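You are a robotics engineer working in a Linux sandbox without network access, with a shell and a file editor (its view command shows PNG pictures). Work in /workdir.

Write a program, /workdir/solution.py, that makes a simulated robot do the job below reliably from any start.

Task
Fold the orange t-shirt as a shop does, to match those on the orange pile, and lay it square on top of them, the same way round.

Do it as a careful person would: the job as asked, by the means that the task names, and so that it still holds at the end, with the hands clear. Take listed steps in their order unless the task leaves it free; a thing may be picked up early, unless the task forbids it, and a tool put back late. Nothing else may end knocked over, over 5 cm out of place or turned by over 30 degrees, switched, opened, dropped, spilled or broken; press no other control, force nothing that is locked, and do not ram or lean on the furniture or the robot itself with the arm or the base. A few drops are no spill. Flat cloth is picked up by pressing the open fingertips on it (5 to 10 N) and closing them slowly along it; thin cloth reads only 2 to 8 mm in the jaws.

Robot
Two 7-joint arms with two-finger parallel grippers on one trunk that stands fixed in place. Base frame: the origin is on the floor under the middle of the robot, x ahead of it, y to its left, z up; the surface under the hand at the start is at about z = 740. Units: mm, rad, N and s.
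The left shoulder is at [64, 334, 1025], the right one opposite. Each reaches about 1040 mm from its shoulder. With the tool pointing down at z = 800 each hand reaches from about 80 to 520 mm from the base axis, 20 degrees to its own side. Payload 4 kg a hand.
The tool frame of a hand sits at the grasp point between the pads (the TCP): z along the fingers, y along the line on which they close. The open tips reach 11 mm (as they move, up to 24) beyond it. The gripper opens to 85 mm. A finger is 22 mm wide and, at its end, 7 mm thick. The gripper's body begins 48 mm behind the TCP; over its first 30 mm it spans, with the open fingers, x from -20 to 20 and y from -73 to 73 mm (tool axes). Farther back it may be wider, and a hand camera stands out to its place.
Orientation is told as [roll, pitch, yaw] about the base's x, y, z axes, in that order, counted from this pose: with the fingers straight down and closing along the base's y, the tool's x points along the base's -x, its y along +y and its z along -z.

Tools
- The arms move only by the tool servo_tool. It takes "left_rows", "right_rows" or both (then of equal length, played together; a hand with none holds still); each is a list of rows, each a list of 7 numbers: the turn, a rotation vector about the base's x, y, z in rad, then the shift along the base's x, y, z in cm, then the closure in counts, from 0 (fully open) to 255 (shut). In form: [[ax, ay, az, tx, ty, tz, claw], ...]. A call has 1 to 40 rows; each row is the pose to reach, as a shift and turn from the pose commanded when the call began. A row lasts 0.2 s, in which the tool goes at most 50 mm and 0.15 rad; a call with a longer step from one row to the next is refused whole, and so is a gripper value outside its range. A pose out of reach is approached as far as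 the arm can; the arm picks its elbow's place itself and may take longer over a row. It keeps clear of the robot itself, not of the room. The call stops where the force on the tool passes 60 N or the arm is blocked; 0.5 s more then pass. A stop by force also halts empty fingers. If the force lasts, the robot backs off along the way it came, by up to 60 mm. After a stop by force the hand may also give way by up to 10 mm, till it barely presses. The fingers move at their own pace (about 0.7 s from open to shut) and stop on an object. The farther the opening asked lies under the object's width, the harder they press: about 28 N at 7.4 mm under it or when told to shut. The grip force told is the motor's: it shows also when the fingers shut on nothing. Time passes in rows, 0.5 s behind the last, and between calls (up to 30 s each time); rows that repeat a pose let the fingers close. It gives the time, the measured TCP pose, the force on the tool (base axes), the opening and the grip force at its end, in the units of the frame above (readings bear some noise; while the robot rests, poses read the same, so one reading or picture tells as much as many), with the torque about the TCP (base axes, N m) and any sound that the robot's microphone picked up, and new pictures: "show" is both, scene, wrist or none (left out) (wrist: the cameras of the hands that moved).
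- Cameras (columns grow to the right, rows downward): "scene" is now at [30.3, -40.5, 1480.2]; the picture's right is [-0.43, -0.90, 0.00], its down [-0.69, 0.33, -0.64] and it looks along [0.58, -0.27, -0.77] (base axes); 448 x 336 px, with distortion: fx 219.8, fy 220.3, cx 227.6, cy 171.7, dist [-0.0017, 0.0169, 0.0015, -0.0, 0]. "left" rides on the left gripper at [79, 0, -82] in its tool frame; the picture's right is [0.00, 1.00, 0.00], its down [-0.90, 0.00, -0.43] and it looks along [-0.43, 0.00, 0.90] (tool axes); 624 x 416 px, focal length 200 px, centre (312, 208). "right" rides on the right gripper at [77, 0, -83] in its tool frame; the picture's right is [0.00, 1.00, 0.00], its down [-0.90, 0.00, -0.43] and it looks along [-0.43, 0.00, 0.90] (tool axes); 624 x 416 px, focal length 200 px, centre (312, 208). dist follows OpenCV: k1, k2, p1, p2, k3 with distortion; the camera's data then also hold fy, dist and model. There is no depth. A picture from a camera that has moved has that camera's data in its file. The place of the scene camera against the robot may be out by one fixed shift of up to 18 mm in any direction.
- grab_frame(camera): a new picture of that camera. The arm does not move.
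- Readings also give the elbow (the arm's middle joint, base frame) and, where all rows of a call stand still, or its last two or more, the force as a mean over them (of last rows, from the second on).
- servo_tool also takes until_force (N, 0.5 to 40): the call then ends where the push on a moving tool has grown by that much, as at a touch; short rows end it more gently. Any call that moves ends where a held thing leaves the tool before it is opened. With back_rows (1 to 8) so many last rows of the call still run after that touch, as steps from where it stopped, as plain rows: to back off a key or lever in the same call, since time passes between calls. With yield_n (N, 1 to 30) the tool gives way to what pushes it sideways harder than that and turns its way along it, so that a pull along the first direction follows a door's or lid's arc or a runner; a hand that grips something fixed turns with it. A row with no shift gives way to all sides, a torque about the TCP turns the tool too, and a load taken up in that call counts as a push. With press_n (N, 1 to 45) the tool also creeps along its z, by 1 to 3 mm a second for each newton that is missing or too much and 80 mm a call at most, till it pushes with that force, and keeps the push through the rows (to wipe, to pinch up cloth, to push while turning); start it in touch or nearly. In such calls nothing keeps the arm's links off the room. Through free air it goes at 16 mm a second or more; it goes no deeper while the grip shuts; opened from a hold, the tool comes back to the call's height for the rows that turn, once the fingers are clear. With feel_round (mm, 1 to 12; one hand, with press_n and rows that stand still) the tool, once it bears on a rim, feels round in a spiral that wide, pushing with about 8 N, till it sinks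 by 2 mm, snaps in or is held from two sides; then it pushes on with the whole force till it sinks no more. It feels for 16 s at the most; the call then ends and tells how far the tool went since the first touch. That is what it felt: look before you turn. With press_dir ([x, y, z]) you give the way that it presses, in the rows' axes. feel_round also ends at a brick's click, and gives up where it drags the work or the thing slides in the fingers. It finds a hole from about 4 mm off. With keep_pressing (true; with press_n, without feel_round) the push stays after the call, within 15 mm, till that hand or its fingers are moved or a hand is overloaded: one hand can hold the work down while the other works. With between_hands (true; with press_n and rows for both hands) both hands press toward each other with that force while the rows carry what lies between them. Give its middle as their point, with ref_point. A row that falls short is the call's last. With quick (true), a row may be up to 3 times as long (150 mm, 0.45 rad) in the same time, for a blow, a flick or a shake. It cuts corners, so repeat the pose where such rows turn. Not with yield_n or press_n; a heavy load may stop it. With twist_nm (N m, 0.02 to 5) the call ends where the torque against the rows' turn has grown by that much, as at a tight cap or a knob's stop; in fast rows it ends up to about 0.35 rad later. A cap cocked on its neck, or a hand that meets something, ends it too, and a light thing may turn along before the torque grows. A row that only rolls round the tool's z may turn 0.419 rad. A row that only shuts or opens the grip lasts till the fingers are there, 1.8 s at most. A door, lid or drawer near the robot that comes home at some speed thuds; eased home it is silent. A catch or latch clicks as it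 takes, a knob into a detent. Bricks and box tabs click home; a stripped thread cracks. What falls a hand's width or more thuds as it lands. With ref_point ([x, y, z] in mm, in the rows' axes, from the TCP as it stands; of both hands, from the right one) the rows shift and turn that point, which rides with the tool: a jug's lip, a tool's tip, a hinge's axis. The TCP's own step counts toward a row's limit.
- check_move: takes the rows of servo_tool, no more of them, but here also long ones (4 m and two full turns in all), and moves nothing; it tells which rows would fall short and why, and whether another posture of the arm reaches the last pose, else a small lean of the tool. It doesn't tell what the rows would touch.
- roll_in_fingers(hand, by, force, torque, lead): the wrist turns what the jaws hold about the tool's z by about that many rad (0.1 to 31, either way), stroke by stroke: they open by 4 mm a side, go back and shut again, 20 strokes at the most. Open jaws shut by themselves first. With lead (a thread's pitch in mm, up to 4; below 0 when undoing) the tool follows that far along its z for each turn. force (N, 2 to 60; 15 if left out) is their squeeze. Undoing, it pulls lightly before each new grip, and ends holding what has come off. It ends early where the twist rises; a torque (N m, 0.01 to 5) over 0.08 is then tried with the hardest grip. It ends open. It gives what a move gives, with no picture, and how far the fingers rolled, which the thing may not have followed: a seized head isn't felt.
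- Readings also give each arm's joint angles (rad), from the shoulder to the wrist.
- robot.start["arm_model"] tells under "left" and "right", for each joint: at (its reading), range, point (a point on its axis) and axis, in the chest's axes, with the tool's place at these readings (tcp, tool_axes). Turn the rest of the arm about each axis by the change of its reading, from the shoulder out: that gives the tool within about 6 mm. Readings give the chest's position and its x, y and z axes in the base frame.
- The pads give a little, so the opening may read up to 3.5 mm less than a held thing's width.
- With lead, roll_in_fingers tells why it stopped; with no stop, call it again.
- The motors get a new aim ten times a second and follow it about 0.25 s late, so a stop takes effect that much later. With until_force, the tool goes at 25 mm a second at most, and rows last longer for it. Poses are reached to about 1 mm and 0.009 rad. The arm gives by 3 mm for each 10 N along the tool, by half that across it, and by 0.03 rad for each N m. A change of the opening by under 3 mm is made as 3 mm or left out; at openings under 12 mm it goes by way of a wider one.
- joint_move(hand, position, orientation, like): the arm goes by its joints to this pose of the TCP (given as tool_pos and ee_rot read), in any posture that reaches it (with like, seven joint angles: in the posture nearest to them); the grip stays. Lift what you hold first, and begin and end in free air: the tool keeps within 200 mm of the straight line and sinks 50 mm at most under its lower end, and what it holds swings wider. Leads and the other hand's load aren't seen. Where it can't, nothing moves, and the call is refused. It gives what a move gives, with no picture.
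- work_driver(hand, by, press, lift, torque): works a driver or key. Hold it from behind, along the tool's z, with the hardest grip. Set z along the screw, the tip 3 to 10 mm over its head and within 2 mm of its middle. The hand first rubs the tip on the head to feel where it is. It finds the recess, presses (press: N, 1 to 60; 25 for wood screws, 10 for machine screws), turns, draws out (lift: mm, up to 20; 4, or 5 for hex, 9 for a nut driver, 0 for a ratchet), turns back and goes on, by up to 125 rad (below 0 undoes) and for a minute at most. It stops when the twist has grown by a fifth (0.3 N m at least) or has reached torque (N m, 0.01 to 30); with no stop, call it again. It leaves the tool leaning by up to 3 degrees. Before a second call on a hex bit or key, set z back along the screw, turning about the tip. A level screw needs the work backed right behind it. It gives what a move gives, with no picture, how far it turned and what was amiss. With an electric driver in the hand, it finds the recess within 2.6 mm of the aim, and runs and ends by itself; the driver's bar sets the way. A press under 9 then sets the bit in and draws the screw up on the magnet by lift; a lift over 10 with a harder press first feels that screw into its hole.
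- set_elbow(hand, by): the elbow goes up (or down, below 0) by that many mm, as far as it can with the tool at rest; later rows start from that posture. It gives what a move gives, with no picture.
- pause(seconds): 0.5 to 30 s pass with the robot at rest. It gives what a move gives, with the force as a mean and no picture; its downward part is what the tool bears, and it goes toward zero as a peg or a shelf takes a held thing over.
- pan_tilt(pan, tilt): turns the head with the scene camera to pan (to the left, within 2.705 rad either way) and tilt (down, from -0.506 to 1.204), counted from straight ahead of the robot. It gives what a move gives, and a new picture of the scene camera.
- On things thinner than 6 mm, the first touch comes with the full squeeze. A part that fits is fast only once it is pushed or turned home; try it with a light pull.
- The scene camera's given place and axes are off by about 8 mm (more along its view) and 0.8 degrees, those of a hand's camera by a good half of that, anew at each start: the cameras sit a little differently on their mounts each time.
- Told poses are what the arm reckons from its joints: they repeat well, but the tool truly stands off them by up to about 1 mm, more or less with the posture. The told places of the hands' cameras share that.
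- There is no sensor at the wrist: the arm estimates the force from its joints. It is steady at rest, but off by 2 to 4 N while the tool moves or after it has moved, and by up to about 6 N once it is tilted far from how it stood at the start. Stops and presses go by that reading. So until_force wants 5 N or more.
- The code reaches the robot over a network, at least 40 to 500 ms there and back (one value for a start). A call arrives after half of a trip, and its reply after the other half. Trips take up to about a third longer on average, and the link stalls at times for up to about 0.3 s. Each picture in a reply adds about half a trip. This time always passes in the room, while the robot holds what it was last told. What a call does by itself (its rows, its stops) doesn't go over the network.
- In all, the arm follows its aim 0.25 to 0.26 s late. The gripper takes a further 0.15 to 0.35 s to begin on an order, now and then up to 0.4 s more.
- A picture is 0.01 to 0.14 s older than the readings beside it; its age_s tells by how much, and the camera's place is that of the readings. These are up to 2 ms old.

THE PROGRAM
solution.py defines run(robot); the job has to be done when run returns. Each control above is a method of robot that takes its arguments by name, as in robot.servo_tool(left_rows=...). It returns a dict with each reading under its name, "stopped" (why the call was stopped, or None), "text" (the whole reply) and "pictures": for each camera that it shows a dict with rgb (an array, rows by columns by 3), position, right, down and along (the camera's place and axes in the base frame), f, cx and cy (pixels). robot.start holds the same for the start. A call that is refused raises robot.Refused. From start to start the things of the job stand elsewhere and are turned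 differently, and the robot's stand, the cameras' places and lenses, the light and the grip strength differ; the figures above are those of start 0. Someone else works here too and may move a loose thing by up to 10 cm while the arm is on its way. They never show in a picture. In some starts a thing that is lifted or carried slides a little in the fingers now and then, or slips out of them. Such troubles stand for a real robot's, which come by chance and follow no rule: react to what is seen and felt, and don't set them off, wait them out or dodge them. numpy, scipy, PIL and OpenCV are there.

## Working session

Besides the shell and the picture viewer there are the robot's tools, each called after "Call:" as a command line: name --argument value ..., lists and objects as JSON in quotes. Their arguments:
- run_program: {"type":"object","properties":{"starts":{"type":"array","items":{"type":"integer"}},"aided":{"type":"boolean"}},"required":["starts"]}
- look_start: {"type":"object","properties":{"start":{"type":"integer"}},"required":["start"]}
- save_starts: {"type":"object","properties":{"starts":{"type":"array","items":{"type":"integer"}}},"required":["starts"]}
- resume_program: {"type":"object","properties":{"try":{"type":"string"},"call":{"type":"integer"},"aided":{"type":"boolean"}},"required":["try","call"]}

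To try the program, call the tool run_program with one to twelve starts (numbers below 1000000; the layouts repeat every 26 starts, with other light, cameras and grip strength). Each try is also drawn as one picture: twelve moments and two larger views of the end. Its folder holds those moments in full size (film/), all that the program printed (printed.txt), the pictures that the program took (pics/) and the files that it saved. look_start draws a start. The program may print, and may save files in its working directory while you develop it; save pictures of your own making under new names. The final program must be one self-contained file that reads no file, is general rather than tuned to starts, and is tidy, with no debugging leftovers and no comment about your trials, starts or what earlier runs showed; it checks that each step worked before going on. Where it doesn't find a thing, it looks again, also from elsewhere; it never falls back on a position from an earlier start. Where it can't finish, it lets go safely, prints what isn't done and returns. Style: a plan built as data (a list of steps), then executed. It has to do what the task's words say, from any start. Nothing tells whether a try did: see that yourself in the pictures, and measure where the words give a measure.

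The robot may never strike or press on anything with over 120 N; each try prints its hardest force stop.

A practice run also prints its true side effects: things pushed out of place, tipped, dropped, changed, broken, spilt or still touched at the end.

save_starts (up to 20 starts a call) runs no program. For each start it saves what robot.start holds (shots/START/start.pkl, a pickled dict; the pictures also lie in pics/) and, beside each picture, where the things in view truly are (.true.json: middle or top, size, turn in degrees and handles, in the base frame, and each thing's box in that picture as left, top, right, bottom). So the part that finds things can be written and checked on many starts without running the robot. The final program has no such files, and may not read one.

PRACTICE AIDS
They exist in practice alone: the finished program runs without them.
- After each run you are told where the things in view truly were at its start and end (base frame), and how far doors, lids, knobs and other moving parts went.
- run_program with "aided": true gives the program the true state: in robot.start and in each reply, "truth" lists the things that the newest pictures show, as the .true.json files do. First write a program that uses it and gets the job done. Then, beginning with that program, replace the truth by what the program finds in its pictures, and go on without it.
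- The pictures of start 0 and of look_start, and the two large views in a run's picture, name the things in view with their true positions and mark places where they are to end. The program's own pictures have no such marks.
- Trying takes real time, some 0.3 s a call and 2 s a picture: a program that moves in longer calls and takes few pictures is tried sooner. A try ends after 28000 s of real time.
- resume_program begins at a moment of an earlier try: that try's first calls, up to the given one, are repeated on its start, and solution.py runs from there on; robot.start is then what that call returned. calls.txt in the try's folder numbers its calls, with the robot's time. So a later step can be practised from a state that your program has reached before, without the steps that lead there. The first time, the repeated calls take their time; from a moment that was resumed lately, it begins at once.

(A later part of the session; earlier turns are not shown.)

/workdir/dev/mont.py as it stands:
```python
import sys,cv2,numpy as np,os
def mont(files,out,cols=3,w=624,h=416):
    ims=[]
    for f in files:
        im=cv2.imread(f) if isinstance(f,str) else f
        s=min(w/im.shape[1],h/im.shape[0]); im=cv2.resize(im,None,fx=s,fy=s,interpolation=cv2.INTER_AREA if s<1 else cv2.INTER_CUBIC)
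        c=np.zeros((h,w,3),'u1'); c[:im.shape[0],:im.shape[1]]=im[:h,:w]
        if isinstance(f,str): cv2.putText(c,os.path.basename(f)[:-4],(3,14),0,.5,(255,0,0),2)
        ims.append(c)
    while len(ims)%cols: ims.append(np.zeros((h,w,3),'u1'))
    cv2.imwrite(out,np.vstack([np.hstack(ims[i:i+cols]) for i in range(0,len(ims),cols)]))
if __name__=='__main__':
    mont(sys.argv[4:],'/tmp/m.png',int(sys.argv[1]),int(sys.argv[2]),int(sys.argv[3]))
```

View /tmp/m.png

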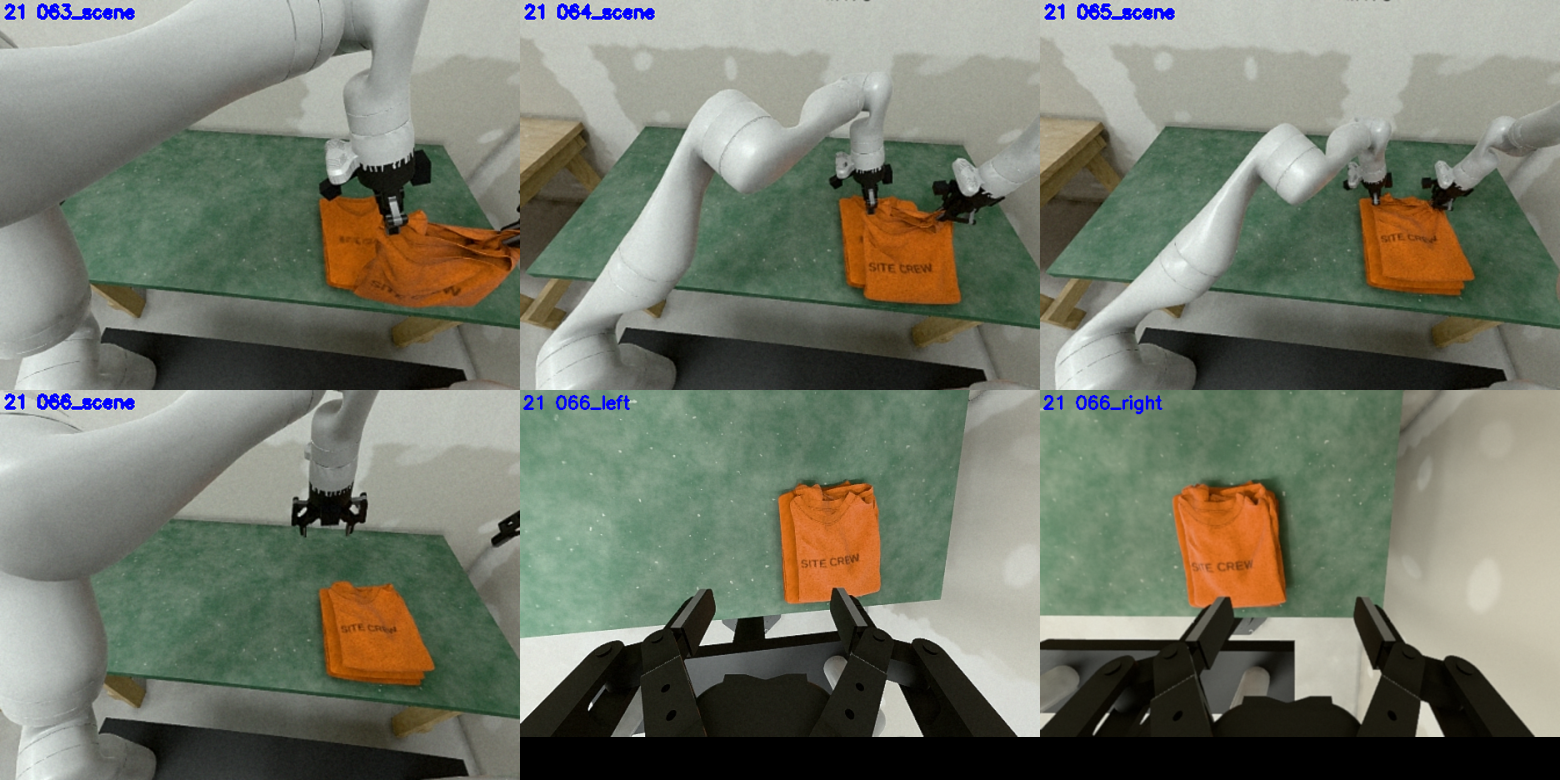

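```bash
cd /workdir; ls; ls src dev runs; wc -l src/* dev/*.py; cat src/a_head.py
```

```text
dev
pics
runs
shots
solution.py
src
start0
dev:
base.py
chk.py
dbg.py
e1.py
e2.py
e3.py
e4.py
e5.py
e5h.py
kin.py
mk.sh
mock.py
mont.py
mv.py
prims.py
rect.py
study.py
top.py

runs:
002_start1
004_start7
005_start16
005_start21
005_start7
006_start21
007_start21
008_start21
009_start21
010_start21
011_start21
012_start21
013_start21
014_start21
015_start21
016_start21
017_start21
018_start21
019_start21
020_start21
021_start21

src:
a_head.py
b_arms.py
c_moves.py
   55 src/a_head.py
  267 src/b_arms.py
   77 src/c_moves.py
  121 dev/base.py
   14 dev/chk.py
   24 dev/dbg.py
   19 dev/e1.py
   39 dev/e2.py
   17 dev/e3.py
   36 dev/e4.py
   16 dev/e5.py
    5 dev/e5h.py
   31 dev/kin.py
   60 dev/mock.py
   13 dev/mont.py
   16 dev/mv.py
   72 dev/prims.py
   20 dev/rect.py
   15 dev/study.py
   29 dev/top.py
  946 total
"""Shakes out a crumpled t-shirt, folds it shop style and lays it on the pile of folded ones.

Lengths are in mm and angles in degrees, in the base frame, unless a name says otherwise.
"""
import math
from dataclasses import dataclass, replace

import cv2
import numpy as np
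from scipy import ndimage, optimize
from scipy.spatial.transform import Rotation

LEFT, RIGHT = HANDS = ('left', 'right')
X, Y = np.eye(2)
UP = np.array([0., 0., 1.])
TABLE_Z = 740.


class Mishap(Exception):
    """A step did not do what it should; the hands let go and the job is taken up again."""


def vec(*values):
    return np.array(values, float)


def norm(v):
    return float(np.linalg.norm(v))


def unit(v):
    return np.asarray(v, float) / max(norm(v), 1e-9)


def perp(v):
    return vec(-v[1], v[0])


def wrap(angle, period=360.):
    return (angle + period / 2) % period - period / 2


def bearing(v):
    return math.degrees(math.atan2(v[1], v[0]))


def toward(angle):
    return vec(math.cos(math.radians(angle)), math.sin(math.radians(angle)))


def above(xy, height):
    """The point that high over the table."""
    return vec(xy[0], xy[1], TABLE_Z + height)
```

```bash
cd /workdir; cat src/b_arms.py src/c_moves.py
```

```text
# ---------------------------------------------------------------- arms

SHOULDER = {LEFT: vec(60, 335, 1025), RIGHT: vec(60, -335, 1025)}
SIDE = {LEFT: 1., RIGHT: -1.}
OTHER = {LEFT: RIGHT, RIGHT: LEFT}
UPPER_ARM, FOREARM, WRIST_TO_TCP = 420., 315., 309.
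FINGERS_DOWN = np.diag([-1., 1., -1.])
ROW_SECONDS = 0.2
OPEN, SHUT = 85., 0.
LEANS = np.array([(a, b) for a in range(-120, 121, 8) for b in range(-120, 121, 8) if math.hypot(a, b) <= 120], float)


@dataclass
class Aim:
    """Where the fingertips go. Yaw is the camera's side; lean swings the fingers from straight down."""
    tip: np.ndarray = None
    yaw: float = None
    lean: np.ndarray = None
    firm: bool = False
    gap: float = None


def tip_reach(gap):
    """How far the fingertips stand beyond the TCP at that opening."""
    return min(24., math.sqrt(57.15 ** 2 - (gap / 2 - 4.9) ** 2) - 32.)


def tool_axes(yaw, lean):
    lean = np.radians(np.asarray(lean, float))
    swing = Rotation.from_rotvec(np.stack([lean[..., 1], -lean[..., 0], 0 * lean[..., 0]], -1))
    return swing.as_matrix() @ Rotation.from_euler('z', yaw + 180, degrees=True).as_matrix() @ FINGERS_DOWN


def heading(hand, point):
    return bearing(np.asarray(point)[:2] - SHOULDER[hand][:2])


def nearest_yaw(hand, point, closing):
    """Of the two yaws that close the fingers along a line, the one with the camera away from the shoulder."""
    ahead = heading(hand, point)
    return ahead + wrap(bearing(closing) + 90 - ahead, 180)


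def posture(hand, tip, axes):
    """Elbow-up joint angles (rad) for tool poses, with the wrist's distance and its level part from the shoulder."""
    wrist = tip - (WRIST_TO_TCP + 24) * axes[..., 2] - SHOULDER[hand]
    level = np.maximum(np.hypot(wrist[..., 0], wrist[..., 1]), 1e-6)
    span = np.linalg.norm(wrist, axis=-1)
    d = np.clip(span, 150, UPPER_ARM + FOREARM - 1)
    shoulder = np.arctan2(level, wrist[..., 2]) - np.arccos((UPPER_ARM ** 2 + d * d - FOREARM ** 2) / (2 * UPPER_ARM * d))
    elbow = np.arccos((d * d - UPPER_ARM ** 2 - FOREARM ** 2) / (2 * UPPER_ARM * FOREARM))
    turn = np.arctan2(wrist[..., 1], wrist[..., 0])
    forearm = Rotation.from_euler('ZY', np.stack([turn, shoulder + elbow], -1)).as_matrix()
    m = np.swapaxes(forearm, -1, -2) @ axes
    roll = np.arctan2(m[..., 1, 2], m[..., 0, 2])
    bend = np.arccos(np.clip(m[..., 2, 2], -1, 1))
    spin = np.arctan2(-m[..., 2, 1], m[..., 2, 0])
    s = SIDE[hand]
    return np.stack([-s * turn, shoulder, 0 * turn, elbow, s * roll, bend, s * spin], -1), span, level


def strain(hand, tip, axes):
    """Zero for a pose that the arm takes with ease; about one where it nears a limit or the table."""
    joints, span, level = posture(hand, tip, axes)
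    joints = np.degrees(joints)
    body = tip[2] - 75 * axes[..., 2, 2] - 65 * np.abs(axes[..., 2, 1]) - 22 * np.abs(axes[..., 2, 0])
    camera = tip[2] - 105 * axes[..., 2, 2] + 85 * axes[..., 2, 0] - 30 - 35 * np.abs(axes[..., 2, 1])
    over = [(span - 700) / 22, (300 - span) / 35, (190 - level) / 70, (joints[..., 5] - 103) / 9,
            (28 - joints[..., 5]) / 14, (np.abs(joints[..., 4]) - 85) / 35, (np.abs(joints[..., 6]) - 140) / 22,
            (TABLE_Z + 14 - np.minimum(body, camera)) / 8]
    return sum(np.maximum(o, 0) ** 2 for o in over)


def skeleton(hand, tip, axes):
    """Points along the upper arm, forearm and hand in the elbow-up posture."""
    joints = posture(hand, tip, axes)[0]
    turn, tilt = -SIDE[hand] * joints[..., 0], joints[..., 1]
    elbow = SHOULDER[hand] + UPPER_ARM * np.stack([np.sin(tilt) * np.cos(turn), np.sin(tilt) * np.sin(turn), np.cos(tilt)], -1)
    wrist = tip - (WRIST_TO_TCP + 24) * axes[..., 2]
    links = [(SHOULDER[hand], elbow), (elbow, wrist), (wrist, tip - 60 * axes[..., 2])]
    return np.stack([a + share * (b - a) for a, b in links for share in (.25, .5, .75, 1.)], -2)


def crowding(points, others):
    """Zero while two arms' skeletons keep well apart; about one where the robot would soon refuse to go on."""
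    apart = np.linalg.norm(points[..., :, None, :] - others[..., None, :, :], axis=-1).min((-1, -2))
    return np.maximum((205 - apart) / 35, 0) ** 2


def least_strain(hand, tip):
    return float(strain(hand, tip, tool_axes(heading(hand, tip), LEANS)).min())


def choose_leans(hand, aims, others):
    """Leans along a path that keep the arm at ease and off the other one, near the wished ones and smooth.

    Returns the aims with those leans and the worst discomfort on the way."""
    options, pains, back = [np.array([aims[0].lean])], [None], []
    total = np.zeros(1)
    for last, aim, other in zip(aims, aims[1:], others[1:]):
        leans = np.array([aim.lean]) if aim.firm else np.vstack([aim.lean, LEANS])
        axes = tool_axes(aim.yaw, leans)
        pain, unwished = strain(hand, aim.tip, axes), np.sum((leans - aim.lean) ** 2, 1) / 40 ** 2
        keep = np.argsort(40 * pain + unwished)[:200]
        leans, pain = leans[keep], pain[keep]
        if other is not None:
            pain += crowding(skeleton(hand, aim.tip, axes[keep]), skeleton(OTHER[hand], other.tip, tool_axes(other.yaw, other.lean)))
        change = np.sum((leans[:, None] - options[-1]) ** 2, -1) / (3 * (norm(aim.tip - last.tip) + 30))
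        back.append(np.argmin(change + total, 1))
        total = 40 * pain + unwished[keep] + np.min(change + total, 1)
        options.append(leans)
        pains.append(pain)
    pick, chosen, worst = int(np.argmin(total)), [], 0.
    for k in range(len(aims) - 1, 0, -1):
        chosen.append(replace(aims[k], lean=options[k][pick]))
        worst = max(worst, pains[k][pick])
        pick = back[k - 1][pick]
    return [aims[0]] + chosen[::-1], worst


def blend(a, b, share):
    return Aim(a.tip + share * (b.tip - a.tip), a.yaw + share * (b.yaw - a.yaw), a.lean + share * (b.lean - a.lean),
               a.firm and b.firm if share < 1 else b.firm, a.gap + share * (b.gap - a.gap))


def complete(hand, last, aim):
    """Fills in what an Aim leaves open."""
    gap = last.gap if aim.gap is None else aim.gap
    if aim.tip is None:
        return replace(last, gap=gap)
    ahead = heading(hand, aim.tip)
    return Aim(np.array(aim.tip, float), last.yaw if aim.yaw is None else ahead + wrap(aim.yaw - ahead),
               np.zeros(2) if aim.lean is None else np.array(aim.lean, float), aim.firm, gap)


def route(start, legs):
    """Waypoints for each hand that moves, where each leg ends among them, and the worst discomfort.

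    A leg maps hands to an Aim or a list of them, and may give a speed (mm/s) and a least number of rows."""
    hands = [hand for hand in HANDS if any(hand in leg for leg in legs)]
    wished, ends = {hand: [start[hand]] for hand in hands}, []
    for leg in legs:
        lists = {h: leg[h] if isinstance(leg[h], list) else [leg[h]] for h in hands if h in leg}
        for k in range(max([len(aims) for aims in lists.values()], default=1)):
            lasts = {h: wished[h][-1] for h in hands}
            goals = {h: complete(h, lasts[h], lists[h][k] if h in lists else Aim()) for h in hands}
            parts = max(1, math.ceil(max(norm(goals[h].tip - lasts[h].tip) for h in hands) / 100))
            for h in hands:
                wished[h] += [blend(lasts[h], goals[h], (i + 1) / parts) for i in range(parts)]
        ends.append(len(wished[hands[0]]) - 1)
    paths, worst = {h: [None if h in hands else start[h]] * (ends[-1] + 1) for h in HANDS}, {}
    for hand in hands + hands[:-1]:
        paths[hand], worst[hand] = choose_leans(hand, wished[hand], paths[OTHER[hand]])
    return {hand: paths[hand] for hand in hands}, ends, max(worst.values())


class Arms:
    """Turns fingertip paths into servo rows and keeps track of what was commanded."""

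    def __init__(self, robot):
        self.robot = robot
        self.reading = robot.start
        self.holding = set()
        self.aim = {}
        for hand in HANDS:
            self.adopt(hand, OPEN if self.gap(hand) > 80 else self.gap(hand))

    def gap(self, hand):
        return self.reading[hand + '_finger_gap']

    def tip(self, hand):
        return self.aim[hand].tip.copy()

    def adopt(self, hand, gap):
        """Takes the measured pose as the commanded one."""
        axes = Rotation.from_euler('xyz', self.reading[hand + '_ee_rot']).as_matrix() @ FINGERS_DOWN
        tip = np.array(self.reading[hand + '_tool_pos']) + tip_reach(gap) * axes[:, 2]
        lean = unit(axes[:2, 2]) * math.degrees(math.acos(np.clip(-axes[2, 2], -1, 1)))
        yaw = bearing((tool_axes(0, lean).T @ axes)[:2, 0] * vec(1, -1))
        ahead = heading(hand, tip)
        self.aim[hand] = Aim(tip, ahead + wrap(yaw - ahead), lean, True, gap)

    @staticmethod
    def pose(aim):
        axes = tool_axes(aim.yaw, aim.lean)
        return aim.tip - tip_reach(aim.gap) * axes[:, 2], axes

    def miss(self, hand):
        position, axes = self.pose(self.aim[hand])
        reached = Rotation.from_euler('xyz', self.reading[hand + '_ee_rot']).as_matrix() @ FINGERS_DOWN
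        return norm(position - self.reading[hand + '_tool_pos']) + 100 * Rotation.from_matrix(axes @ reached.T).magnitude()

    def swing_to(self, hand, aim):
        """Goes to a pose in free air by the joints, ending with the elbow up."""
        position, axes = self.pose(aim)
        self.reading = self.robot.joint_move(
            hand=hand, position=position.tolist(),
            orientation=Rotation.from_matrix(axes @ FINGERS_DOWN).as_euler('xyz').tolist(),
            like=posture(hand, aim.tip, axes)[0].tolist())
        self.adopt(hand, self.aim[hand].gap)

    def settle(self, slack=30.):
        """Brings back an arm that has drifted from its elbow-up posture toward its limits or the other arm."""
        for hand, aim in self.aim.items():
            axes = self.pose(aim)[1]
            off = np.abs(posture(hand, aim.tip, axes)[0] - self.reading[hand + '_joint angles'])
            sunk = skeleton(hand, aim.tip, axes)[3, 2] - self.reading[hand + '_elbow'][2]
            if max(off[0], off[4]) > 1.7 and hand not in self.holding and aim.tip[2] > TABLE_Z + 150:
                self.swing_to(hand, aim)
            elif sunk > slack:
                self.reading = self.robot.set_elbow(hand=hand, by=float(sunk))

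    def plan(self, legs):
        """The aims of the rows, one for each 0.2 s."""
        paths, ends, _ = route(self.aim, legs)
        hands = list(paths)
        rows = {hand: [] for hand in hands}
        for leg, first, last in zip(legs, [0] + ends, ends):
            speed = leg.get('speed', 420.)
            clock = np.cumsum([0.] + [max(self.seconds(paths[h][i], paths[h][i + 1], speed) for h in hands)
                                      for i in range(first, last)])
            count = max(leg.get('rows', 1), math.ceil(clock[-1] / ROW_SECONDS - 0.01))
            for place in np.interp(np.linspace(0, clock[-1], count + 1)[1:], clock, np.arange(first, last + 1)):
                i = min(int(place), last - 1)
                for hand in hands:
                    row = blend(paths[hand][i], paths[hand][i + 1], place - i)
                    rows[hand].append(row if leg.get('ramp') else replace(row, gap=paths[hand][last].gap))
        return rows

    def seconds(self, a, b, speed):
        (p, r), (q, s) = self.pose(a), self.pose(replace(b, gap=a.gap))
        return max(norm(b.tip - a.tip) / speed, norm(q - p) / 600, Rotation.from_matrix(s @ r.T).magnitude() / 1.1, 1e-4)

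    def move(self, *legs, **options):
        """Plays the legs. Raises Mishap where a hand falls short, is stopped or loses the cloth."""
        rows = self.plan(legs)
        count = len(next(iter(rows.values())))
        for first in range(0, count, 40):
            call = dict(options) if first + 40 >= count else {k: v for k, v in options.items() if k != 'show'}
            for hand in rows:
                aims = rows[hand][first:first + 40]
                poses = [self.pose(aim) for aim in [self.aim[hand]] + aims]
                call[hand + '_rows'] = [
                    [*Rotation.from_matrix(r @ poses[0][1].T).as_rotvec().tolist(), *((p - poses[0][0]) / 10).tolist(),
                     int(np.clip(round(255 * (1 - aim.gap / OPEN)), 0, 255))] for (p, r), aim in zip(poses[1:], aims)]
                if any(norm(q - p) > 49 or Rotation.from_matrix(s @ r.T).magnitude() > 0.147
                       for (p, r), (q, s) in zip(poses, poses[1:])):
                    call['quick'] = True
                self.aim[hand] = replace(aims[-1], firm=True)
            self.reading = self.robot.servo_tool(**call)
            self.review(rows, 'until_force' in options)
        return self.reading

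    def review(self, hands, may_stop):
        stopped = self.reading['stopped']
        cut = 'out of reach' in self.reading['text']
        short = [hand for hand in hands if self.miss(hand) > 22 or abs(self.gap(hand) - self.aim[hand].gap) > 25]
        for hand in hands:
            if stopped or cut or self.miss(hand) > 14:
                self.adopt(hand, self.aim[hand].gap)
        lost = [hand for hand in self.holding if self.aim[hand].gap == SHUT and self.gap(hand) < 1.]
        if lost:
            raise Mishap(f'the {lost[0]} hand has no cloth in it')
        if not may_stop and short:
            raise Mishap(stopped or f'the {short[0]} hand fell short of its place')




# ---------------------------------------------------------------- handling cloth

@dataclass
class Grip:
    """A pinch at `point`. The finger on the `out` side covers `share` of the closing stroke."""
    point: np.ndarray
    out: np.ndarray
    share: float = 1.
    gap: float = 45.
    floor: float = 0.
    yaw: float = None


def contact_options(hand, grip):
    """Aims for a grip, which lean only so that both fingertips stay level, with their costs and skeletons."""
    tip, tilts = above(grip.point, grip.floor - 2.), np.arange(-64., 65., 4.)
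    aims, costs, points = [], [], []
    for yaw in [bearing(grip.out) + 90, bearing(grip.out) - 90] if grip.yaw is None else [grip.yaw]:
        leans = tilts[:, None] * toward(yaw)
        axes = tool_axes(yaw, leans)
        aims += [Aim(tip + 11 * abs(math.sin(math.radians(t))) * UP, yaw, lean, True) for t, lean in zip(tilts, leans)]
        costs.append(40 * strain(hand, tip + 12 * UP, axes) + (tilts / 40) ** 2
                     + (wrap(yaw - heading(hand, tip)) / 150) ** 2)
        points.append(skeleton(hand, tip, axes))
    return aims, np.concatenate(costs), np.concatenate(points)


def contact_aims(grips):
    """The easiest aims for one grip or two at once, and what they cost."""
    options = {hand: contact_options(hand, grip) for hand, grip in grips.items()}
    if len(options) == 1:
        (hand, (aims, costs, _)), = options.items()
        return {hand: aims[int(np.argmin(costs))]}, float(costs.min())
    (lefts, left_costs, left_points), (rights, right_costs, right_points) = options[LEFT], options[RIGHT]
    costs = left_costs[:, None] + right_costs + 20 * crowding(left_points[:, None], right_points[None])
    i, j = np.unravel_index(np.argmin(costs), costs.shape)
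    return {LEFT: lefts[i], RIGHT: rights[j]}, float(costs.min())


def pinch(arms, grips, lift=25., clear=70.):
    """Presses the open fingertips on the cloth, closes them along it and lifts a little."""
    over, near, down, shut, up = {}, {'speed': 220}, {'speed': 45}, {'ramp': True, 'rows': 4}, {'speed': 150}
    for hand, aim in contact_aims(grips)[0].items():
        grip = grips[hand]
        start = aim.tip + np.append(grip.out, 0) * grip.gap * (grip.share - .5)
        over[hand] = replace(aim, tip=start + clear * UP, gap=grip.gap)
        near[hand] = replace(aim, tip=start + 12 * UP)
        down[hand] = replace(aim, tip=start)
        shut[hand] = replace(aim, gap=SHUT)
        up[hand] = replace(aim, tip=aim.tip + lift * UP)
    arms.move(over)
    arms.settle()
    arms.holding |= set(grips)
    arms.move(near, down, shut, {'rows': 3}, up)


def arc(start, end, rise, height, yaws=(None, None), leans=(np.zeros(2), np.zeros(2)), steps=8):
    """Aims along the half ellipse on which a flap's edge goes over; `height` is where it ends."""
    aims = []
    for k in range(1, steps + 1):
        angle, share = math.pi * k / steps, k / steps
        tip = above(start + (1 - math.cos(angle)) / 2 * (end - start), max(height * share, 18) + rise * math.sin(angle))
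        yaw = None if yaws[0] is None else yaws[0] + share * (yaws[1] - yaws[0])
        aims.append(Aim(tip, yaw, leans[0] + share * (leans[1] - leans[0])))
    return aims


def release(arms, ways, *then, **options):
    """Opens the fingers a little and draws them off the cloth's edge along `ways`."""
    arms.holding -= set(ways)
    def shifted(hand, along, up):
        return replace(arms.aim[hand], tip=arms.tip(hand) + np.append(ways[hand] * along, up), gap=None, firm=up < 50)
    arms.move({'rows': 3, **{hand: Aim(gap=30.) for hand in ways}},
              {'speed': 120, **{hand: shifted(hand, 35, 6) for hand in ways}},
              {hand: shifted(hand, 45, 100) for hand in ways}, *then, **options)
```

```bash
cd /workdir; cat dev/mk.sh dev/dbg.py dev/e5h.py dev/e5.py
```

```text
#!/bin/bash
cd /workdir; cat src/a_head.py src/b_arms.py src/c_moves.py dev/dbg.py "$@" > solution.py
# ---- development logging
import time as _time
_T0 = _time.time(); _TRUTH = {}
def _note(r):
    for t in r.get('truth', []) or []:
        if 'neck' in t: _TRUTH['shirt'] = t
def _tr():
    t = _TRUTH.get('shirt')
    if t: print('      T', np.array(t['own_corners']).astype(int).tolist(), 'neck', np.array(t['neck']).astype(int).tolist(), 'open', t['lies_open'], 'top', t['top_z'])
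_review = Arms.review
def _dbg_review(self, hands, may_stop):
    import sys
    l = self.reading; f = sys._getframe(2); name = f.f_code.co_name
    print('[%4.0f|%5.1f] %-10s' % (_time.time() - _T0, l['time'], name[:10]), *['%s%s F%s g%.1f' % (h[0], np.round(l[h + '_tool_pos']).astype(int).tolist(), np.round(l[h + '_force']).astype(int).tolist(), self.gap(h)) for h in hands], ('STOP ' + str(l['stopped'])[:70]) if l['stopped'] else '', sorted(l.get('pictures') or []) and 'pic' or '')
    for h in hands:
        if (self.miss(h) > 12 and not may_stop) or h + ' hand out of reach' in l['text']: print('   SHORT', h, round(self.miss(h)), l[h + '_joint angles'], [x[55:200] for x in l['text'].split('\n') if 'short' in x and x.startswith(h)])
    if l.get('pictures'): _note(l); _tr()
    return _review(self, hands, may_stop)
Arms.review = _dbg_review
_raise = Arms.settle
def _dbg_raise(self, *a):
    t = self.reading['time']; e = [self.reading[h + '_elbow'] for h in HANDS]; _raise(self, *a)
    if self.reading['time'] > t: print('      elbows %.1f s' % (self.reading['time'] - t), np.round(e).astype(int).tolist(), '->', np.round([self.reading[h + '_elbow'] for h in HANDS]).astype(int).tolist())
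Arms.settle = _dbg_raise

def T():
    t = _TRUTH['shirt']; return np.array(t['own_corners'])[:, :2], np.array(t['neck'][:2])
def view(xc, yc, w=560, z=400):
    return {h: Aim(above((xc - 60, yc + SIDE[h] * w / 2), z), 0., vec(20, 0), gap=OPEN) for h in HANDS}
def run(robot):
    A = Arms(robot); _note(robot.start)
    G = {LEFT: Grip(vec(803, 250), Y, 1., 80), RIGHT: Grip(vec(622, 243), toward(105), 1., 76)}
    print(contact_aims(G))
    pinch(A, G)
    print({h: (round(A.aim[h].yaw), A.aim[h].lean.round()) for h in HANDS})
    w = 184; y0 = {h: round(A.aim[h].yaw / 180) * 180 for h in HANDS}
    def pair(x, y, z, a=90., lean=(0, 0)):
        return {h: Aim(above(vec(x, y) + SIDE[h] * w / 2 * toward(a), z), y0[h] + a, vec(*lean)) for h in HANDS}
    xn = 514 - 186; yp = -275
    A.move({'speed': 250, **pair(700, 150, 170, 5)}, pair(640, 50, 380, 45), pair(480, -130, 390, 85), pair(xn - 30, yp, 375), {'rows': 4}, show='scene')
    A.move({'speed': 200, **pair(xn - 20, yp, 310)}, {'speed': 200, **pair(xn + 150, yp, 190)}, show='scene')
    A.move({'speed': 200, **pair(xn + 285, yp, 66)}, show='both')
    print({h: (round(A.aim[h].yaw), A.aim[h].lean.round()) for h in HANDS})
    A.holding = set()
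    A.move({'rows': 3, **{h: Aim(gap=35.) for h in HANDS}}, {'speed': 120, **pair(xn + 390, yp, 62)}, pair(xn + 400, yp, 160), view(560, yp, 400), show='both')
```

```bash
cd /workdir; ls runs/021_start21 runs/021_start21/pics runs/021_start21/film; cat runs/021_start21/printed.txt; cat dev/mv.py dev/rect.py
```

```text
runs/021_start21:
calls.txt
film
film.png
pics
printed.txt
solution.py

runs/021_start21/film:
00_149s.png
01_156s.png
02_156s.png
03_165s.png
04_171s.png
05_171s.png
06_173s.png
07_173s.png
08_174s.png
09_180s.png
10_180s.png
11_180s.png

runs/021_start21/pics:
059_left.json
059_left.png
059_right.json
059_right.png
059_scene.json
059_scene.png
063_scene.json
063_scene.png
064_scene.json
064_scene.png
065_left.json
065_left.png
065_right.json
065_right.png
065_scene.json
065_scene.png
066_left.json
066_left.png
066_right.json
066_right.png
066_scene.json
066_scene.png
({'left': Aim(tip=array([803.        , 250.        , 741.03201091]), yaw=0.0, lean=array([16.,  0.]), firm=True, gap=None), 'right': Aim(tip=array([622.        , 243.        , 745.64124208]), yaw=15.000000000000014, lean=array([42.50073636, 11.38803798]), firm=True, gap=None)}, 1.465858547911901)
[  12|159.7] pinch      l[799, 290, 823] F[1, 0, -1] g80.4 r[603, 277, 827] F[-1, 0, -4] g76.5  
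[  70|164.9] pinch      l[796, 250, 789] F[0, 0, 0] g8.1 r[605, 239, 788] F[-1, 1, -3] g8.4  
{'left': (0, array([16.,  0.])), 'right': (15, array([43., 11.]))}
[ 137|170.6] run        l[302, -173, 1137] F[0, 1, 2] g7.5 r[294, -370, 1139] F[-2, 3, -1] g8.1  pic
      T [[303, -173, 1133], [282, -338, 1111], [306, -327, 948], [253, -244, 1005]] neck [277, -260, 1127] open 0.07 top 1162.0
[ 166|172.8] run        l[482, -176, 952] F[0, 0, 1] g7.5 r[474, -370, 953] F[-2, 2, -2] g8.1  pic
      T [[483, -176, 948], [462, -337, 925], [411, -330, 786], [405, -241, 845]] neck [452, -262, 941] open 0.15 top 975.0
[ 190|174.4] run        l[610, -176, 830] F[-2, 0, 2] g8.1 r[609, -370, 830] F[-4, 1, 0] g8.4  pic
      T [[613, -175, 827], [606, -338, 809], [460, -326, 784], [511, -238, 815]] neck [594, -260, 829] open 0.21 top 855.0
{'left': (90, array([  8., -16.])), 'right': (90, array([8., 8.]))}
[ 230|180.1] run        l[498, -73, 1150] F[0, 1, 0] g84.9 r[497, -474, 1150] F[-2, 2, -2] g85.2  pic
      T [[668, -190, 789], [641, -336, 797], [460, -326, 784], [509, -238, 817]] neck [633, -260, 804] open 0.24 top 825.0
"""mv.py cols w h run[,run..] cam:index ..."""
import sys,glob,os,cv2,numpy as np
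sys.path.insert(0,'/workdir/dev')
from mont import mont
if os.path.exists('/tmp/m.png'): os.remove('/tmp/m.png')
F=[]
for r in sys.argv[4].split(','):
    for d in sorted(glob.glob(f'/workdir/runs/{r}')):
        for a in sys.argv[5:]:
            c,i=a.split(':'); fs=sorted(glob.glob(f'{d}/pics/*_{c}.png')) or sorted(glob.glob(f'{d}/{c}*.png')) or sorted(glob.glob(f'{d}/{c}*.jpg'))
            try: sel=fs if i=='' else [fs[int(i)]]
            except IndexError: F.append(np.zeros((10,10,3),'u1')); continue
            for f in sel:
                im=cv2.imread(f); k=im.shape[1]/624
                cv2.putText(im,d.split('start')[-1]+' '+os.path.basename(f)[:-4],(3,int(22*k)),0,.7*k,(255,0,0),2); F.append(im)
mont(F,'/tmp/m.png',int(sys.argv[1]),int(sys.argv[2]),int(sys.argv[3]))
"""rect.py x0 x1 y0 y1 mm_per_px cols file..."""
import sys,json,cv2,numpy as np,os
sys.path.insert(0,'/workdir/dev')
from top import top
from mont import mont
def load(f):
    p=json.load(open(f[:-3]+'json')); p['rgb']=cv2.imread(f); return p
def rect(f,x0,x1,y0,y1,s,z=743,grid=100):
    im=top(load(f),z=z,x0=x0,x1=x1,y0=y0,y1=y1,s=s)
    for y in range(int(np.ceil(y0/grid))*grid,int(y1),grid):
        u=int((y1-y)/s); cv2.putText(im,str(y),(u-12,12),0,.4,(255,0,0))
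        for x in range(int(np.ceil(x0/grid))*grid,int(x1),grid):
            cv2.drawMarker(im,(u,int((x1-x)/s)),(255,0,0),cv2.MARKER_CROSS,6)
    for x in range(int(np.ceil(x0/grid))*grid,int(x1),grid): cv2.putText(im,str(x),(0,int((x1-x)/s)+4),0,.4,(255,0,0))
    return im
if __name__=='__main__':
    if os.path.exists('/tmp/m.png'): os.remove('/tmp/m.png')
    x0,x1,y0,y1,s,c=map(float,sys.argv[1:7])
    F=[rect(f,x0,x1,y0,y1,s) for f in sys.argv[7:]]
    mont(F,'/tmp/m.png',int(c),F[0].shape[1],F[0].shape[0])
```

```bash
cd /workdir; python3 dev/mv.py 3 624 416 '021_start21' left: right: scene:-1 scene:-2 scene:-3; echo ok
```

```text
ok
```

View /tmp/m.png

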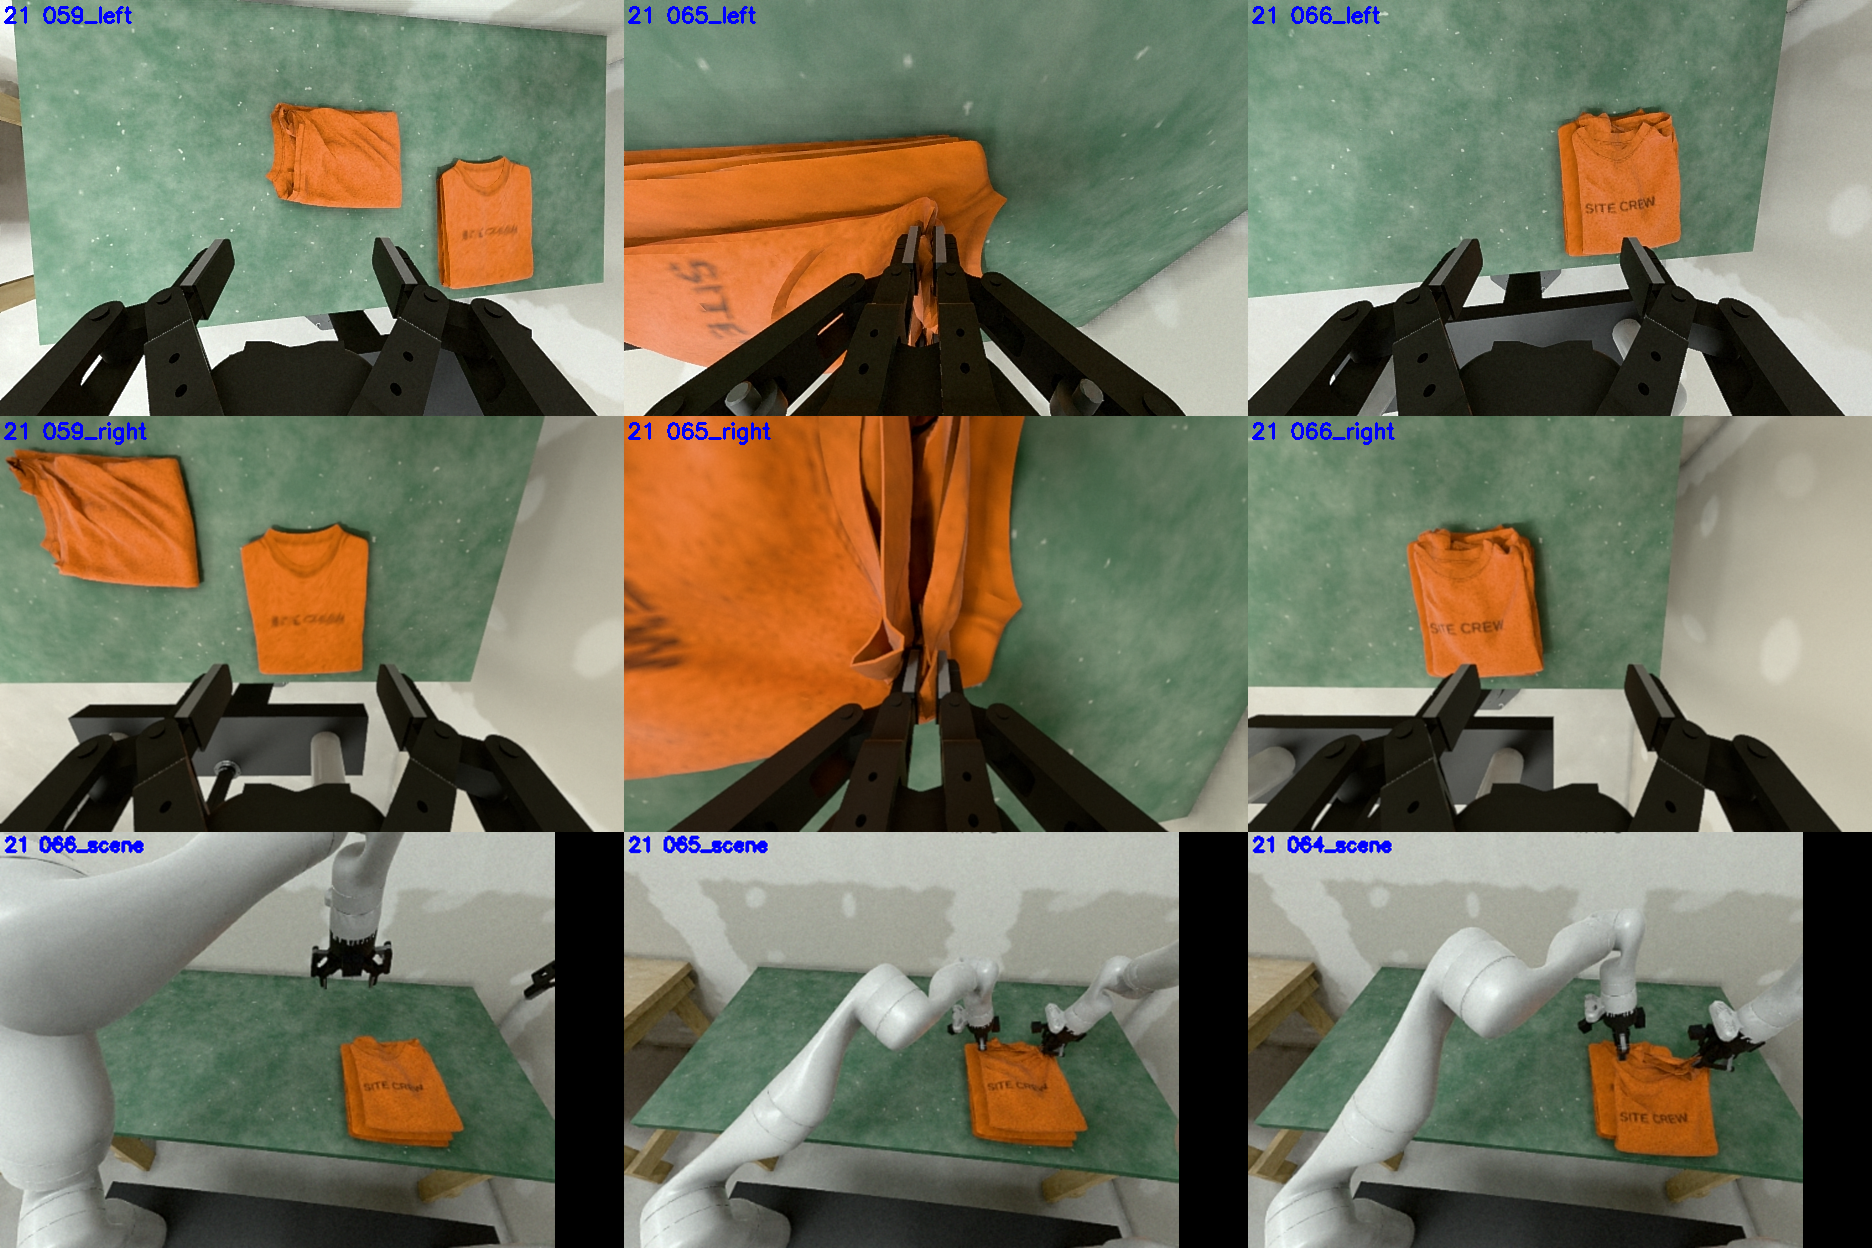

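View /workdir/runs/021_start21/film.png

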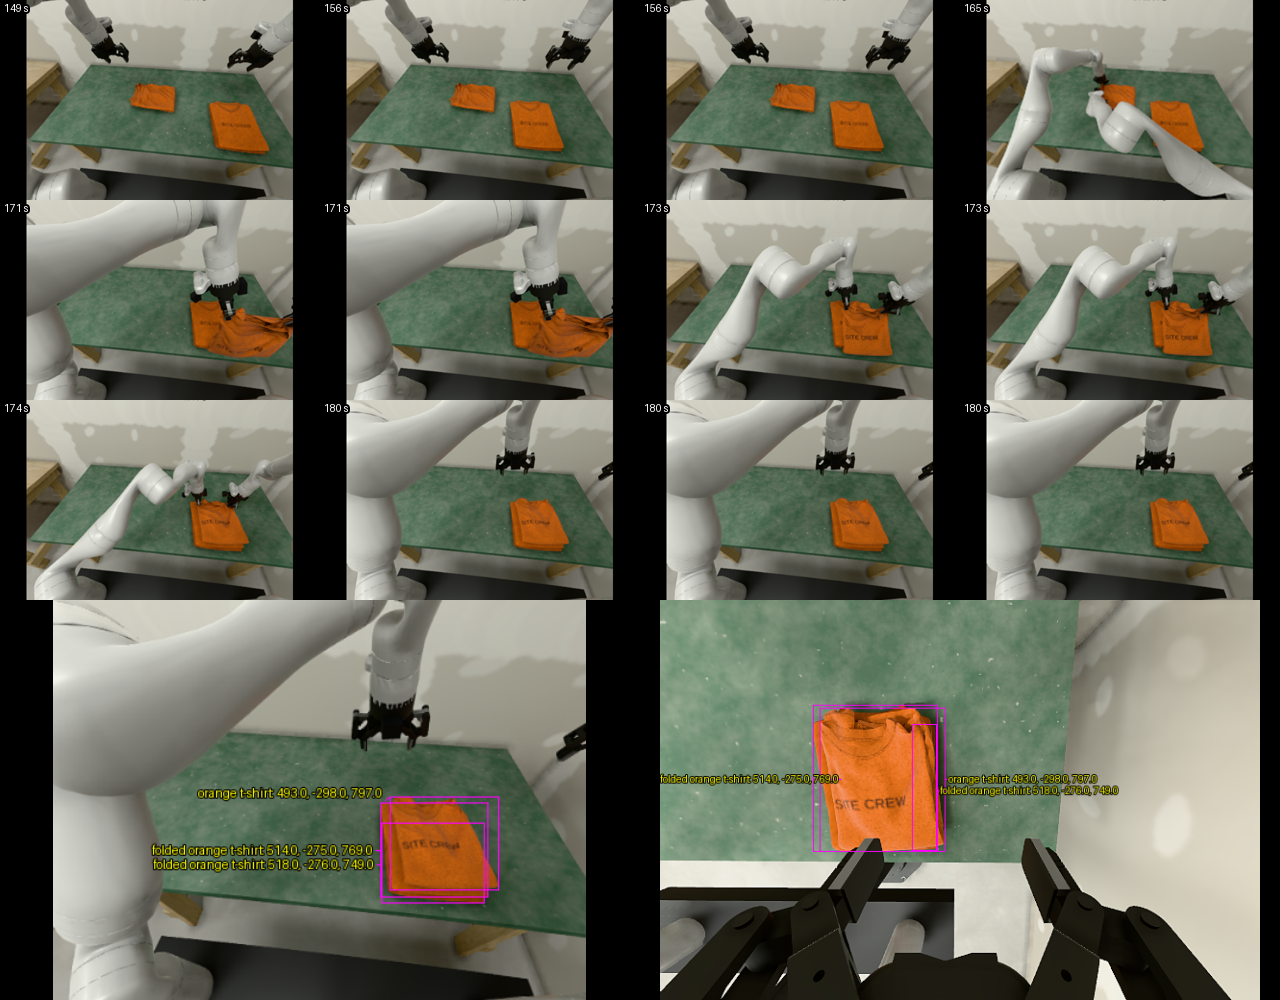

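```bash
cd /workdir; tail -12 runs/021_start21/calls.txt | cut -c1-160; python3 - <<'E'
import cv2
a=cv2.imread('runs/021_start21/pics/066_left.png')[90:270,280:460]; b=cv2.imread('runs/021_start21/pics/066_right.png')[90:270,140:320]
c=cv2.imread('runs/021_start21/pics/059_left.png')[70:250,250:430]
import numpy as np
cv2.imwrite('/tmp/m.png',cv2.resize(np.hstack([c,a,b]),None,fx=3.3,fy=3.3,interpolation=cv2.INTER_CUBIC))
E
```

```text
29 132.0 s servo_tool
30 136.1 s servo_tool
31 138.4 s servo_tool
32 143.5 s servo_tool
33 148.6 s servo_tool
34 156.5 s servo_tool
35 159.7 s servo_tool
36 164.9 s servo_tool
37 170.6 s servo_tool
38 172.8 s servo_tool
39 174.4 s servo_tool
40 180.1 s servo_tool
```

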